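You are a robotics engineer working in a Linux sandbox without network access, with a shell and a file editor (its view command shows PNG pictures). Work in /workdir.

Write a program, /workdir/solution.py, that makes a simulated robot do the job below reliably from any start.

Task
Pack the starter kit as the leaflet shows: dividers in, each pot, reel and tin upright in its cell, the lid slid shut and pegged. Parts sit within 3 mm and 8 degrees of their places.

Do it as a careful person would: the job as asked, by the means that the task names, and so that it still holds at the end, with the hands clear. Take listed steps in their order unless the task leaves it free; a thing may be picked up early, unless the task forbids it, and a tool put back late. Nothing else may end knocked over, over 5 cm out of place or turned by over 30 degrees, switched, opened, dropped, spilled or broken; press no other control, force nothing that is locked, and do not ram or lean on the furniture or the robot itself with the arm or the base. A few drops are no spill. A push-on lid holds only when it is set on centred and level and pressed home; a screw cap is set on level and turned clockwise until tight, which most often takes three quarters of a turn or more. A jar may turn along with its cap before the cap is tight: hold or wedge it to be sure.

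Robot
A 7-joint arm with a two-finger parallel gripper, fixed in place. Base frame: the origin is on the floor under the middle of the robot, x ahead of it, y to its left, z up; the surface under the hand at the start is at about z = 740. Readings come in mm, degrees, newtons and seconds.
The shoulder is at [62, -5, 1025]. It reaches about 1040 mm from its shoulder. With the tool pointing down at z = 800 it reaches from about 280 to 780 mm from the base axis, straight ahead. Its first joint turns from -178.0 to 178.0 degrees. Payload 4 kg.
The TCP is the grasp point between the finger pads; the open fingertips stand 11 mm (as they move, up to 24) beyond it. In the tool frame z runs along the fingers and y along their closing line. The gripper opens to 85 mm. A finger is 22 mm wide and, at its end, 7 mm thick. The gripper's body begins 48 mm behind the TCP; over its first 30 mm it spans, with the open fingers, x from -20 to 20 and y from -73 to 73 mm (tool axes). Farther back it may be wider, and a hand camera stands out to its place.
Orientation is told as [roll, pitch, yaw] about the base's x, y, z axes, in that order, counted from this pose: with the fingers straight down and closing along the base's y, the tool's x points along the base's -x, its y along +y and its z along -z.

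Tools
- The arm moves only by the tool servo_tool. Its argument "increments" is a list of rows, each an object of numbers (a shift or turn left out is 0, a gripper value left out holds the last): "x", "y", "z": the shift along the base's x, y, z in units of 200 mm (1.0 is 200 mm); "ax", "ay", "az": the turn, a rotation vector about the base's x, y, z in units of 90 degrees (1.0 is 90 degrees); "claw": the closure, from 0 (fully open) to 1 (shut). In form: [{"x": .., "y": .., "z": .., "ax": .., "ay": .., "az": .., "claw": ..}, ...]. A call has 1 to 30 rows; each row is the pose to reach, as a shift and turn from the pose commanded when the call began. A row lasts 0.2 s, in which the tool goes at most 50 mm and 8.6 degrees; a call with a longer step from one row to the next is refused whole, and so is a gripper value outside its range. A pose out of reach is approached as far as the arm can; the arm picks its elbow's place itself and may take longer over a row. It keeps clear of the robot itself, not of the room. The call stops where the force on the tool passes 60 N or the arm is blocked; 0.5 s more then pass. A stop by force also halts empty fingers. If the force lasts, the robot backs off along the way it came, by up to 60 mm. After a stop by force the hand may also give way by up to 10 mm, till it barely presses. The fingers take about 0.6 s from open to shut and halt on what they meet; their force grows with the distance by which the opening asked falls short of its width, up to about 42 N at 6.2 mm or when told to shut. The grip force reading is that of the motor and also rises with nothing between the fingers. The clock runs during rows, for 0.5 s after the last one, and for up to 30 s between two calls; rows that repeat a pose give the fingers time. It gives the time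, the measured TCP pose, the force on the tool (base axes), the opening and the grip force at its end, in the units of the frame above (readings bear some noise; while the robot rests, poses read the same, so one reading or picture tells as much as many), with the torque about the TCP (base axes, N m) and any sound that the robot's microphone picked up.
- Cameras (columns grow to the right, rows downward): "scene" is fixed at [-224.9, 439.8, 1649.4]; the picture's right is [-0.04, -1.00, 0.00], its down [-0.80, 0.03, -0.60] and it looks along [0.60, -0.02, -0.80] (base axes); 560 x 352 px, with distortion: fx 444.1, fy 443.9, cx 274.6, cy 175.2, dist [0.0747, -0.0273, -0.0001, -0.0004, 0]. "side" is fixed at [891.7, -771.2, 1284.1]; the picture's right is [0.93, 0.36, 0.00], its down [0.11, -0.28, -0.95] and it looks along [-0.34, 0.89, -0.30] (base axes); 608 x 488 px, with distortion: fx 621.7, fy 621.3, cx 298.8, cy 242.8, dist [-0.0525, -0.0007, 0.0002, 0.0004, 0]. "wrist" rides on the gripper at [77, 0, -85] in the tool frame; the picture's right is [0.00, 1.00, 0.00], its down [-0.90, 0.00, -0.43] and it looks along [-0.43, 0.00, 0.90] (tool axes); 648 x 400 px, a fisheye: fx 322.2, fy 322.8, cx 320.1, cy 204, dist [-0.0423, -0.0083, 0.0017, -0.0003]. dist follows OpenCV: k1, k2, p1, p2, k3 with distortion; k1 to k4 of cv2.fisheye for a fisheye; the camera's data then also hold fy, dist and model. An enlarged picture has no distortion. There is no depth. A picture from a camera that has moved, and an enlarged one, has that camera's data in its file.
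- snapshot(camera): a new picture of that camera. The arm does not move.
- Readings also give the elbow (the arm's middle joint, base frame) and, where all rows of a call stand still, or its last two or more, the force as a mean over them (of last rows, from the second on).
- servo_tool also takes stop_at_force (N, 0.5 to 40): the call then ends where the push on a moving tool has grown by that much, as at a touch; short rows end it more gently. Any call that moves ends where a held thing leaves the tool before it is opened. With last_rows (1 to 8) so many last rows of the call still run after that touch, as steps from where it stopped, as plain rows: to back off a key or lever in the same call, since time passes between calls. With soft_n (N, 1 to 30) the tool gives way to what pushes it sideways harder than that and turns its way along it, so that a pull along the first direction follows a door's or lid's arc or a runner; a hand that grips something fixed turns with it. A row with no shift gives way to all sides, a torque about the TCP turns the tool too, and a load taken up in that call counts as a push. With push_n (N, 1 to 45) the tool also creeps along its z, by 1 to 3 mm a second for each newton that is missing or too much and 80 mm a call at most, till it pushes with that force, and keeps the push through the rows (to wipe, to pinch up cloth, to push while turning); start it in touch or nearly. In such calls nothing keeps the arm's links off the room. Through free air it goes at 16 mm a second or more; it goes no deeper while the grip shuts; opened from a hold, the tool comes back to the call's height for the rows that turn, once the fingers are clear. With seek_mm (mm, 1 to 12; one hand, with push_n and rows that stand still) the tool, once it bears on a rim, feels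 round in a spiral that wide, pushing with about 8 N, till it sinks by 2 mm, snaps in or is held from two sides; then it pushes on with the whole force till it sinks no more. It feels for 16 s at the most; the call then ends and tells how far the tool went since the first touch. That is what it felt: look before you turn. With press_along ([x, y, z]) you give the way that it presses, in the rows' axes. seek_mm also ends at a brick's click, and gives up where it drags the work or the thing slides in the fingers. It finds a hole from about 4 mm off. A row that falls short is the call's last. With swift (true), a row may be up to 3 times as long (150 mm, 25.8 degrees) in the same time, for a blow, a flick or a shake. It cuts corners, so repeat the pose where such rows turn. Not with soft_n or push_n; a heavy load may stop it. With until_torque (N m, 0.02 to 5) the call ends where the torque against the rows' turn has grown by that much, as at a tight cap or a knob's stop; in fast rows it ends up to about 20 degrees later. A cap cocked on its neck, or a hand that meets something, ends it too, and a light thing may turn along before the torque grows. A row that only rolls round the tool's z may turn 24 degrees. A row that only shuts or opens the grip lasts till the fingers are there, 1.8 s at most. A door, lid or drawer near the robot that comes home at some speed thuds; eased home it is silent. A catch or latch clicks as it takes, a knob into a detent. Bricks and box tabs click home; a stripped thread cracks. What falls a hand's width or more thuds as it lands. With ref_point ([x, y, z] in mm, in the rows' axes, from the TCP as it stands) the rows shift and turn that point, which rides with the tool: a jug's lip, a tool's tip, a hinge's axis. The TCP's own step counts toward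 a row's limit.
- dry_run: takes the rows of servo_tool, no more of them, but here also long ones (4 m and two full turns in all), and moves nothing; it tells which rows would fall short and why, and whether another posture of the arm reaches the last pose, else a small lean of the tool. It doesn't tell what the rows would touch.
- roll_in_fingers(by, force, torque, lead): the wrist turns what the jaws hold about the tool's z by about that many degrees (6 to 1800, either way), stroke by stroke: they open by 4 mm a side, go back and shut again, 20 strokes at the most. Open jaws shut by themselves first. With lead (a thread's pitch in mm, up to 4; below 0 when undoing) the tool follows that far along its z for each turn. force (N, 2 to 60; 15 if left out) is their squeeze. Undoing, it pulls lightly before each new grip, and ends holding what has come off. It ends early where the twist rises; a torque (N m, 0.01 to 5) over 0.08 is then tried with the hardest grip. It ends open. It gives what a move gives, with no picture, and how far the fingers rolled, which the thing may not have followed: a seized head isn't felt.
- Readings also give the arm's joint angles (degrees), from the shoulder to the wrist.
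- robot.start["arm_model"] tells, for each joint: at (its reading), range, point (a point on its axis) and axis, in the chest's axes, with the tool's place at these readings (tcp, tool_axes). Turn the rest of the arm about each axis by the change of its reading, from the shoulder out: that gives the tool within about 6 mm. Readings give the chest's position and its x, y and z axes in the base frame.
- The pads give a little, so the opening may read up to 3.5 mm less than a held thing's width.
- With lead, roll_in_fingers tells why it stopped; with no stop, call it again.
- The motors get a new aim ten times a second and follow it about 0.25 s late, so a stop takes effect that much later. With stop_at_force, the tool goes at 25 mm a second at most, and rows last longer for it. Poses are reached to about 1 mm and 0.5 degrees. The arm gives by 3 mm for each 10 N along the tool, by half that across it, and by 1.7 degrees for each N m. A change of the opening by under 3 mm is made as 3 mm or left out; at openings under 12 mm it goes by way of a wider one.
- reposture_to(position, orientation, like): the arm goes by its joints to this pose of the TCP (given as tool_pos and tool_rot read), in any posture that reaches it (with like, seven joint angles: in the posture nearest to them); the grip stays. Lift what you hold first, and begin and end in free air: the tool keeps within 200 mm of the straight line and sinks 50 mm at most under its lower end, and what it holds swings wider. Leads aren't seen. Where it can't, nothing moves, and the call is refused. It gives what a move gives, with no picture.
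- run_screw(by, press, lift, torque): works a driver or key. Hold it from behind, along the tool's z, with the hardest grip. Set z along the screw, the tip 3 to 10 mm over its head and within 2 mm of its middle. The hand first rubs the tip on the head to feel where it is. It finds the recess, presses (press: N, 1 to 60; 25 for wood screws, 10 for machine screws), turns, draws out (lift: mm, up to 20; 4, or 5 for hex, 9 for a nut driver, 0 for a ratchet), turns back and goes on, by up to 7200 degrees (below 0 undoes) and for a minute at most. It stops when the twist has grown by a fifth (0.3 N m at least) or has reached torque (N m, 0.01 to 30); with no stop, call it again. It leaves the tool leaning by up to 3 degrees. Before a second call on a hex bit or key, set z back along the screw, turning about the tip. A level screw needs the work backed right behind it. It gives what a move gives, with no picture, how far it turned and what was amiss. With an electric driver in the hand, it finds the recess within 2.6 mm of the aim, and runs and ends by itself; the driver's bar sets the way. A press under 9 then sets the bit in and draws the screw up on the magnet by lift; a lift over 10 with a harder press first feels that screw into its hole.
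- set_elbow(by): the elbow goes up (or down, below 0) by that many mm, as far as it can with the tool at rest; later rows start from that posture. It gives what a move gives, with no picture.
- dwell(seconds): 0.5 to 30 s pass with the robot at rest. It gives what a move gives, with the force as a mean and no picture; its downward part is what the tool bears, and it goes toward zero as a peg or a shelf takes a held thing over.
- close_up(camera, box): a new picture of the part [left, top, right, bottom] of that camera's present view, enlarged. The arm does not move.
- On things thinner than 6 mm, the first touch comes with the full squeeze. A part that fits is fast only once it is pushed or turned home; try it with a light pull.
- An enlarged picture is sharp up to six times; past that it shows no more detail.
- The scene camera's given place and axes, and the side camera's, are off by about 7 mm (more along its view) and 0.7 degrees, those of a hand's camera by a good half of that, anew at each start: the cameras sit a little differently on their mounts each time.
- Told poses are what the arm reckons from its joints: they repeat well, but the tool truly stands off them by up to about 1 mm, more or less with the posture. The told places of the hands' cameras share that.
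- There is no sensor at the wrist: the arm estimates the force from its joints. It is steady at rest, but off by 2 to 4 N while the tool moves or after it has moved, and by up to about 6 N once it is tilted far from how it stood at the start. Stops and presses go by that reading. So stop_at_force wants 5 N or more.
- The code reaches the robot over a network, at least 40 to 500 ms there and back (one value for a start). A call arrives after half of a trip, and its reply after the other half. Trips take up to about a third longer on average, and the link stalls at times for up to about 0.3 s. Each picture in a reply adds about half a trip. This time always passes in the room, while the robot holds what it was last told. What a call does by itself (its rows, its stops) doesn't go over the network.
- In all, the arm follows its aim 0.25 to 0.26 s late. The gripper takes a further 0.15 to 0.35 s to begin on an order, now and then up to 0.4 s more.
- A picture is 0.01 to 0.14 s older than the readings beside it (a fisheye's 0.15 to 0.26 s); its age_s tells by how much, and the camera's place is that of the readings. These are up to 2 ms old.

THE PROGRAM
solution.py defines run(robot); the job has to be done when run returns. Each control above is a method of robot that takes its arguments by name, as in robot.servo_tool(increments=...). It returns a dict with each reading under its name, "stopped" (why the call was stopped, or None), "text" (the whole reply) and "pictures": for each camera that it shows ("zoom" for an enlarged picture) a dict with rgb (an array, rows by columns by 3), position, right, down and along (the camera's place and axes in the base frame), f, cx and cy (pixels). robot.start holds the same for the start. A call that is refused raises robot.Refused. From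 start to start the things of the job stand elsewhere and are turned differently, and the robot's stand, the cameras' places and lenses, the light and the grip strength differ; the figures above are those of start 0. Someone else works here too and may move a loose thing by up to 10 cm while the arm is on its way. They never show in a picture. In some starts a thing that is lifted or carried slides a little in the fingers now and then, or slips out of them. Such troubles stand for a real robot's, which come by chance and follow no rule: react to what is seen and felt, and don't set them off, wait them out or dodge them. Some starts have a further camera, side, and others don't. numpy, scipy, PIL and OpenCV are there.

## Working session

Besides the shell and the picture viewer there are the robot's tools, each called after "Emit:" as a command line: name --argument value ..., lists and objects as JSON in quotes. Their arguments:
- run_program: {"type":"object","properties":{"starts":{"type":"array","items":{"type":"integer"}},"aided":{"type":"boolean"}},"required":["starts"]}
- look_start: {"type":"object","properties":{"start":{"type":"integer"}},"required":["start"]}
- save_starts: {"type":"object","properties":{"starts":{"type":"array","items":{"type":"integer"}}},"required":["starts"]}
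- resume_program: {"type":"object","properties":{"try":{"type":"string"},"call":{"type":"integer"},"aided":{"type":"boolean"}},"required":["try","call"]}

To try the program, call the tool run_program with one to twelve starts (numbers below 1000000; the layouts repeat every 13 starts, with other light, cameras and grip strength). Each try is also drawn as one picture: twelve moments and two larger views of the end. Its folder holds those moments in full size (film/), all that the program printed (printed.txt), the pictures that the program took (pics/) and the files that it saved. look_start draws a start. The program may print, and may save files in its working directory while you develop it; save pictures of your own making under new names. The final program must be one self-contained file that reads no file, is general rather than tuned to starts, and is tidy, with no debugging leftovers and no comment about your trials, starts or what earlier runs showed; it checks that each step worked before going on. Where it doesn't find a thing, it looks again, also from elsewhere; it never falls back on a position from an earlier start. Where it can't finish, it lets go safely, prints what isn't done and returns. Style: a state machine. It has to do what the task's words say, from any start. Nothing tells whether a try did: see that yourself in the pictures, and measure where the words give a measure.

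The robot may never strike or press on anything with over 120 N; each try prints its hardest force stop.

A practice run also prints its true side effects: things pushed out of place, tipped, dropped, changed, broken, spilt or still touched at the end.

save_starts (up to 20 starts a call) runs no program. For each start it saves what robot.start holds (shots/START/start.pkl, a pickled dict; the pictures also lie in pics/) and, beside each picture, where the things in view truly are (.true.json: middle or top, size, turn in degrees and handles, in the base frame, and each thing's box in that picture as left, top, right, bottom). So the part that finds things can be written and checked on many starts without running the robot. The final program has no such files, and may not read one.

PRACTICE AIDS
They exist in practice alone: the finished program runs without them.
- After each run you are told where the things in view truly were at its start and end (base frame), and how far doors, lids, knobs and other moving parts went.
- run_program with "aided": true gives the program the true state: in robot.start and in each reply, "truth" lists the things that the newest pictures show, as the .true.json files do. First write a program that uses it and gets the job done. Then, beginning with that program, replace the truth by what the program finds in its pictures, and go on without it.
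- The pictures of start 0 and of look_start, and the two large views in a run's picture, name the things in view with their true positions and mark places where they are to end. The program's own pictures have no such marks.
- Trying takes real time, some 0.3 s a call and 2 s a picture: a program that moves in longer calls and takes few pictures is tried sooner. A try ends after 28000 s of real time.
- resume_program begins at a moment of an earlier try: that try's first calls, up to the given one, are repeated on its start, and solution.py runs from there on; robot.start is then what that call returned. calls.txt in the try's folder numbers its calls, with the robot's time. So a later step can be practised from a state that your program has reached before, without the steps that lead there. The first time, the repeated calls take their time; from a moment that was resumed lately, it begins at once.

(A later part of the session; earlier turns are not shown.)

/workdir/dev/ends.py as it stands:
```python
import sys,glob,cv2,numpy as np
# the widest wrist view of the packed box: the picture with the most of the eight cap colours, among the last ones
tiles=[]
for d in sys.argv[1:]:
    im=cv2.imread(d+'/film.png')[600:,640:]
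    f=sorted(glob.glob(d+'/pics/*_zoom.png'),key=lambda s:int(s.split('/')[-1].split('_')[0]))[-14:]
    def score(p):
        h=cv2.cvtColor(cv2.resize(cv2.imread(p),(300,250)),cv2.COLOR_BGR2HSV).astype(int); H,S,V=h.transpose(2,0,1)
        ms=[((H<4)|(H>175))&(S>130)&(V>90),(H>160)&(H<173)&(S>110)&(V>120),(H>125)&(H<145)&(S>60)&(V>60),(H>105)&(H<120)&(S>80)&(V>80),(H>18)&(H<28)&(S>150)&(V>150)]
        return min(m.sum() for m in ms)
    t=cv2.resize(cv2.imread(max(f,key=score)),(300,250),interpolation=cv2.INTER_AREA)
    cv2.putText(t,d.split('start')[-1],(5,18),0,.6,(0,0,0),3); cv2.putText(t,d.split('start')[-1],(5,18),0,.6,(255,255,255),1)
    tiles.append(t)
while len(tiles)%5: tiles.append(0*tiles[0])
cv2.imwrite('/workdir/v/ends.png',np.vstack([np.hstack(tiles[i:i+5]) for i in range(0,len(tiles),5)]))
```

Emit:
run_program --starts '[7809,7810,7811,7812]'

```text
start 7809: the program ran to its end; ended at 704 s after 314 calls; force stops 0; side effects: none; picture: runs/063_start7809/film.png
truly, at the start (base frame, mm): kit box middle [419.0, 424.0, 771.0], turned 43.0 degrees; long divider middle [744.0, 128.0, 759.0], turned -51.0 degrees; short divider middle [659.0, 60.0, 759.0], turned -51.0 degrees; short divider middle [687.0, 83.0, 759.0], turned -51.0 degrees; short divider middle [715.0, 105.0, 759.0], turned -51.0 degrees; red bead pot middle [305.0, 472.0, 760.0], turned 108.0 degrees; yellow bead pot middle [353.0, 640.0, 760.0], turned 83.0 degrees; green bead pot middle [224.0, 500.0, 760.0], turned -19.0 degrees; purple bead pot middle [329.0, 568.0, 760.0], turned 175.0 degrees; pink bead pot middle [222.0, 586.0, 760.0], turned 48.0 degrees; white thread reel middle [258.0, 692.0, 760.0], turned 52.0 degrees; blue thread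 reel middle [495.0, 587.0, 760.0], turned -157.0 degrees; clasp tin middle [443.0, 658.0, 759.0], turned -167.0 degrees; sliding lid middle [756.0, 282.0, 752.0], turned -40.0 degrees; locking peg middle [571.0, 219.0, 756.0], turned -65.0 degrees
truly, at the end (base frame, mm): kit box middle [458.0, 425.0, 771.0], turned 113.0 degrees; long divider middle [461.0, 419.0, 762.0], turned -67.0 degrees; short divider middle [439.0, 468.0, 762.0], turned 23.0 degrees; short divider middle [461.0, 419.0, 762.0], turned 23.0 degrees; short divider middle [481.0, 369.0, 762.0], turned -157.0 degrees; red bead pot middle [467.0, 334.0, 768.0], turned 115.0 degrees; yellow bead pot middle [447.0, 384.0, 768.0], turned 73.0 degrees; green bead pot middle [426.0, 434.0, 768.0], turned -166.0 degrees; purple bead pot middle [405.0, 483.0, 768.0], turned 123.0 degrees; pink bead pot middle [517.0, 356.0, 768.0], turned 10.0 degrees; white thread reel middle [496.0, 405.0, 768.0], turned -78.0 degrees; blue thread reel middle [476.0, 454.0, 768.0], turned 126.0 degrees; clasp tin middle [454.0, 504.0, 767.0], turned -157.0 degrees; sliding lid middle [457.0, 428.0, 804.0], turned 113.0 degrees; locking peg middle [415.0, 526.0, 796.0], turned -175.0 degrees; starter kit leaflet middle [721.0, 604.0, 873.0], turned -46.0 degrees
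The kit is packed, shut and pegged.

start 7810: the program ran to its end; ended at 708 s after 292 calls; force stops 0; side effects: none; picture: runs/063_start7810/film.png
truly, at the start (base frame, mm): kit box middle [616.0, 183.0, 771.0], turned 113.0 degrees; long divider middle [728.0, -95.0, 759.0], turned -47.0 degrees; short divider middle [650.0, -169.0, 759.0], turned -47.0 degrees; short divider middle [676.0, -145.0, 759.0], turned -47.0 degrees; short divider middle [702.0, -120.0, 759.0], turned -47.0 degrees; red bead pot middle [420.0, 87.0, 760.0], turned -164.0 degrees; yellow bead pot middle [277.0, 359.0, 760.0], turned -117.0 degrees; green bead pot middle [388.0, 351.0, 760.0], turned -148.0 degrees; purple bead pot middle [473.0, 353.0, 760.0], turned 45.0 degrees; pink bead pot middle [360.0, 289.0, 760.0], turned -68.0 degrees; white thread reel middle [295.0, 231.0, 760.0], turned 101.0 degrees; blue thread reel middle [600.0, 547.0, 760.0], turned -28.0 degrees; clasp tin middle [546.0, 477.0, 759.0], turned 62.0 degrees; sliding lid middle [827.0, -40.0, 752.0], turned -40.0 degrees; locking peg middle [605.0, -24.0, 756.0], turned -147.0 degrees; peg block middle [516.0, 7.0, 751.0], turned -45.0 degrees
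truly, at the end (base frame, mm): kit box middle [618.0, 183.0, 771.0], turned 113.0 degrees; long divider middle [621.0, 177.0, 762.0], turned -67.0 degrees; short divider middle [600.0, 227.0, 762.0], turned 23.0 degrees; short divider middle [621.0, 177.0, 762.0], turned 23.0 degrees; short divider middle [642.0, 128.0, 762.0], turned 23.0 degrees; red bead pot middle [628.0, 93.0, 768.0], turned -96.0 degrees; yellow bead pot middle [606.0, 143.0, 768.0], turned -150.0 degrees; green bead pot middle [586.0, 192.0, 768.0], turned -152.0 degrees; purple bead pot middle [565.0, 241.0, 768.0], turned -22.0 degrees; pink bead pot middle [677.0, 113.0, 768.0], turned 3.0 degrees; white thread reel middle [656.0, 163.0, 768.0], turned 74.0 degrees; blue thread reel middle [637.0, 213.0, 768.0], turned -25.0 degrees; clasp tin middle [615.0, 262.0, 767.0], turned 23.0 degrees; sliding lid middle [618.0, 186.0, 804.0], turned 113.0 degrees; locking peg middle [576.0, 285.0, 796.0], turned -28.0 degrees; starter kit leaflet middle [831.0, 348.0, 873.0], turned -52.0 degrees
The kit is packed, shut and pegged.

start 7811: the program ran to its end; ended at 759 s after 311 calls; force stops 0; side effects: none; picture: runs/063_start7811/film.png
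truly, at the start (base frame, mm): kit box middle [495.0, 374.0, 771.0], turned -52.0 degrees; long divider middle [654.0, 140.0, 759.0], turned -40.0 degrees; short divider middle [584.0, 58.0, 759.0], turned -40.0 degrees; short divider middle [607.0, 85.0, 759.0], turned -40.0 degrees; short divider middle [630.0, 113.0, 759.0], turned -40.0 degrees; red bead pot middle [357.0, 296.0, 760.0], turned -118.0 degrees; yellow bead pot middle [236.0, 438.0, 760.0], turned -54.0 degrees; green bead pot middle [212.0, 505.0, 760.0], turned -115.0 degrees; purple bead pot middle [300.0, 382.0, 760.0], turned -63.0 degrees; pink bead pot middle [189.0, 617.0, 760.0], turned -56.0 degrees; white thread reel middle [397.0, 555.0, 760.0], turned -125.0 degrees; blue thread reel middle [485.0, 548.0, 760.0], turned -136.0 degrees; clasp tin middle [285.0, 611.0, 759.0], turned -77.0 degrees; sliding lid middle [846.0, 208.0, 752.0], turned -112.0 degrees; locking peg middle [330.0, 520.0, 756.0], turned 139.0 degrees; peg block middle [445.0, 219.0, 751.0], turned -45.0 degrees
truly, at the end (base frame, mm): kit box middle [497.0, 376.0, 771.0], turned -53.0 degrees; long divider middle [493.0, 381.0, 762.0], turned -53.0 degrees; short divider middle [526.0, 338.0, 762.0], turned 37.0 degrees; short divider middle [493.0, 381.0, 762.0], turned 38.0 degrees; short divider middle [460.0, 424.0, 762.0], turned -142.0 degrees; red bead pot middle [466.0, 461.0, 768.0], turned 72.0 degrees; yellow bead pot middle [498.0, 420.0, 768.0], turned -54.0 degrees; green bead pot middle [532.0, 376.0, 768.0], turned 60.0 degrees; purple bead pot middle [563.0, 334.0, 768.0], turned 50.0 degrees; pink bead pot middle [423.0, 429.0, 768.0], turned -154.0 degrees; white thread reel middle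 [456.0, 387.0, 768.0], turned -152.0 degrees; blue thread reel middle [489.0, 344.0, 768.0], turned 180.0 degrees; clasp tin middle [521.0, 301.0, 767.0], turned 52.0 degrees; sliding lid middle [499.0, 375.0, 804.0], turned -53.0 degrees; locking peg middle [564.0, 289.0, 796.0], turned -80.0 degrees; peg block middle [445.0, 219.0, 751.0], turned -45.0 degrees
Trouble: the yellow pot was not where it had been seen.
The kit is packed, shut and pegged.

start 7812: the program ran to its end; ended at 607 s after 294 calls; force stops 0; side effects: none; picture: runs/063_start7812/film.png
truly, at the start (base frame, mm): kit box middle [538.0, 285.0, 771.0], turned -40.0 degrees; long divider middle [729.0, 52.0, 759.0], turned -25.0 degrees; short divider middle [683.0, -46.0, 759.0], turned -25.0 degrees; short divider middle [698.0, -13.0, 759.0], turned -25.0 degrees; short divider middle [714.0, 20.0, 759.0], turned -25.0 degrees; red bead pot middle [314.0, 398.0, 760.0], turned 126.0 degrees; yellow bead pot middle [470.0, 586.0, 760.0], turned -48.0 degrees; green bead pot middle [315.0, 503.0, 760.0], turned 169.0 degrees; purple bead pot middle [414.0, 540.0, 760.0], turned -106.0 degrees; pink bead pot middle [480.0, 665.0, 760.0], turned 71.0 degrees; white thread reel middle [549.0, 512.0, 760.0], turned -75.0 degrees; blue thread reel middle [374.0, 451.0, 760.0], turned -78.0 degrees; clasp tin middle [307.0, 301.0, 759.0], turned 126.0 degrees; sliding lid middle [954.0, 156.0, 752.0], turned 149.0 degrees; locking peg middle [571.0, 451.0, 756.0], turned 141.0 degrees
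truly, at the end (base frame, mm): kit box middle [541.0, 289.0, 771.0], turned -40.0 degrees; long divider middle [536.0, 293.0, 762.0], turned -40.0 degrees; short divider middle [577.0, 258.0, 762.0], turned 50.0 degrees; short divider middle [536.0, 293.0, 762.0], turned 50.0 degrees; short divider middle [494.0, 327.0, 762.0], turned 50.0 degrees; red bead pot middle [491.0, 366.0, 768.0], turned 117.0 degrees; yellow bead pot middle [533.0, 331.0, 768.0], turned -78.0 degrees; green bead pot middle [574.0, 297.0, 768.0], turned 19.0 degrees; purple bead pot middle [615.0, 262.0, 768.0], turned -176.0 degrees; pink bead pot middle [457.0, 324.0, 768.0], turned 167.0 degrees; white thread reel middle [498.0, 290.0, 768.0], turned -91.0 degrees; blue thread reel middle [539.0, 255.0, 768.0], turned -123.0 degrees; clasp tin middle [581.0, 221.0, 767.0], turned -62.0 degrees; sliding lid middle [543.0, 287.0, 804.0], turned -40.0 degrees; locking peg middle [626.0, 218.0, 796.0], turned 119.0 degrees; peg block middle [516.0, 148.0, 751.0], turned -45.0 degrees
The kit is packed, shut and pegged.
```

```bash
cd /workdir && md5sum solution.py && cat dev/chk.py && python dev/chk.py <<'E'
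7809 458 425 113 | 461 419 439 468 461 419 481 369 | 467 334 447 384 426 434 405 483 517 356 496 405 476 454 454 504 | 457 428 | 415 526
7810 618 183 113 | 621 177 600 227 621 177 642 128 | 628 93 606 143 586 192 565 241 677 113 656 163 637 213 615 262 | 618 186 | 576 285
7811 497 376 -53 | 493 381 526 338 493 381 460 424 | 466 461 498 420 532 376 563 334 423 429 456 387 489 344 521 301 | 499 375 | 564 289
7812 541 289 -40 | 536 293 577 258 536 293 494 327 | 491 366 533 331 574 297 615 262 457 324 498 290 539 255 581 221 | 543 287 | 626 218
E
python dev/ends.py runs/061* runs/062* runs/063*; ls -d runs/06[123]*
```

```text
e4c94803571a3eb9a3d2c5db9b9e39cf  solution.py
import sys,numpy as np
# line: start  bx by byaw | 4 dividers (x y) | red yellow green purple pink white blue tin | lid | peg
H=dict(long=(-6.5,0),s1=None,s2=None,s3=None,red=(-87.5,27),yellow=(-33.5,27),green=(20.5,27),purple=(74.5,27),pink=(-87.5,-27),white=(-33.5,-27),blue=(20.5,-27),tin=(74.5,-27),lid=(2.5,0),peg=(110.5,0))
for l in sys.stdin:
    v=l.replace('|',' ').split()
    if not v: continue
    s=v[0]; v=np.array(v[1:],float); b=v[:2]; P=v[3:].reshape(-1,2); assert len(P)==14,len(P)
    best=None
    for d in np.linspace(-.5,.5,11):
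      for ox in (-.4,0,.4):
       for oy in (-.4,0,.4):
        a=np.radians(v[2]+d); Q=(P-b-[ox,oy])@np.array([[np.cos(a),-np.sin(a)],[np.sin(a),np.cos(a)]])
        e={}
        for (k,h),q in zip(H.items(),Q):
            e[k]=min(np.hypot(q[0]-x,q[1]) for x in (47.5,-6.5,-60.5)) if h is None else np.hypot(*(q-h))
        c=sum(e[k]**2 for k in ('long','s1','s2','s3','peg'))
        if best is None or c<best[0]: best=(c,e,Q)
    e=best[1]; print(s,' '.join('%s %.1f'%(k,e[k]) for k in sorted(e,key=e.get)[::-1][:4]),'| lid',best[2][12].round(1),'peg',best[2][13].round(1))
7809 pink 1.4 green 1.4 blue 1.2 lid 1.1 | lid [ 3.5 -0.4] peg [110.1  -0. ]
7810 blue 1.7 yellow 1.1 red 0.9 tin 0.8 | lid [ 2.6 -0.6] peg [110.1  -0.3]
7811 red 1.2 white 1.2 blue 1.2 green 1.1 | lid [2. 1.] peg [109.8   0.2]
7812 pink 1.1 yellow 1.0 red 1.0 white 0.9 | lid [2.9 0.3] peg [110.8   0. ]
runs/061_start7800
runs/061_start7801
runs/061_start7802
runs/061_start7803
runs/061_start7804
runs/062_start7805
runs/062_start7806
runs/062_start7807
runs/062_start7808
runs/063_start7809
runs/063_start7810
runs/063_start7811
runs/063_start7812
```

```bash
cd /workdir && wc -l solution.py && grep -n -i -E "truth|open\(|pickle|imwrite|start 0|trial|debug" solution.py | head -20; for d in runs/06[123]*; do echo "== $d"; tail -n 3 $d/printed.txt; done
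```

```text
2531 solution.py
== runs/061_start7800
Trouble: the fingers did not close on the blue reel.
The kit is packed, shut and pegged.
== runs/061_start7801
The kit is packed, shut and pegged.
== runs/061_start7802
Trouble: the fingers did not close on the yellow pot.
The kit is packed, shut and pegged.
== runs/061_start7803
Trouble: the fingers did not close on the lid.
The kit is packed, shut and pegged.
== runs/061_start7804
Trouble: the fingers did not close on the pink pot.
The kit is packed, shut and pegged.
== runs/062_start7805
The kit is packed, shut and pegged.
== runs/062_start7806
The kit is packed, shut and pegged.
== runs/062_start7807
The kit is packed, shut and pegged.
== runs/062_start7808
The kit is packed, shut and pegged.
== runs/063_start7809
The kit is packed, shut and pegged.
== runs/063_start7810
The kit is packed, shut and pegged.
== runs/063_start7811
Trouble: the yellow pot was not where it had been seen.
The kit is packed, shut and pegged.
== runs/063_start7812
The kit is packed, shut and pegged.
```

View /workdir/v/ends.png

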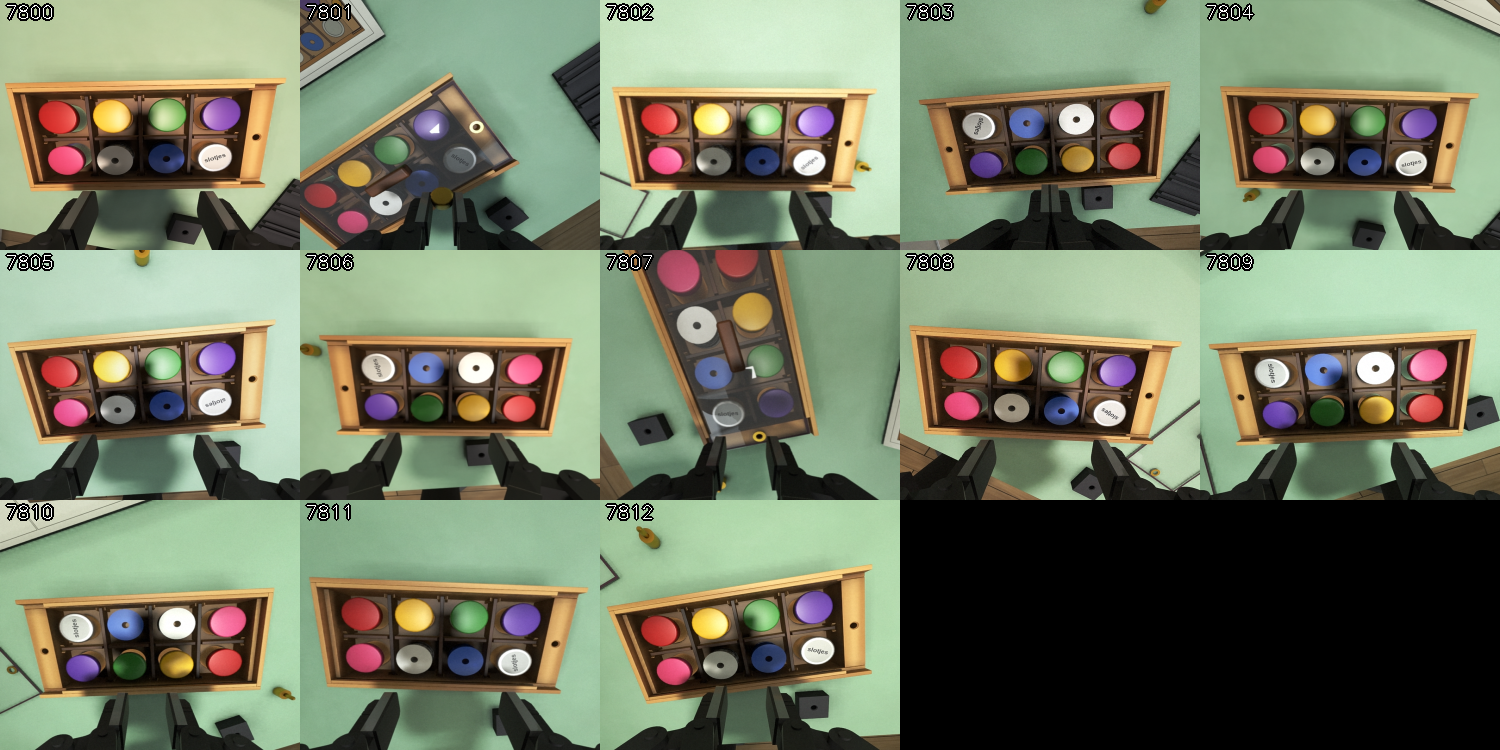

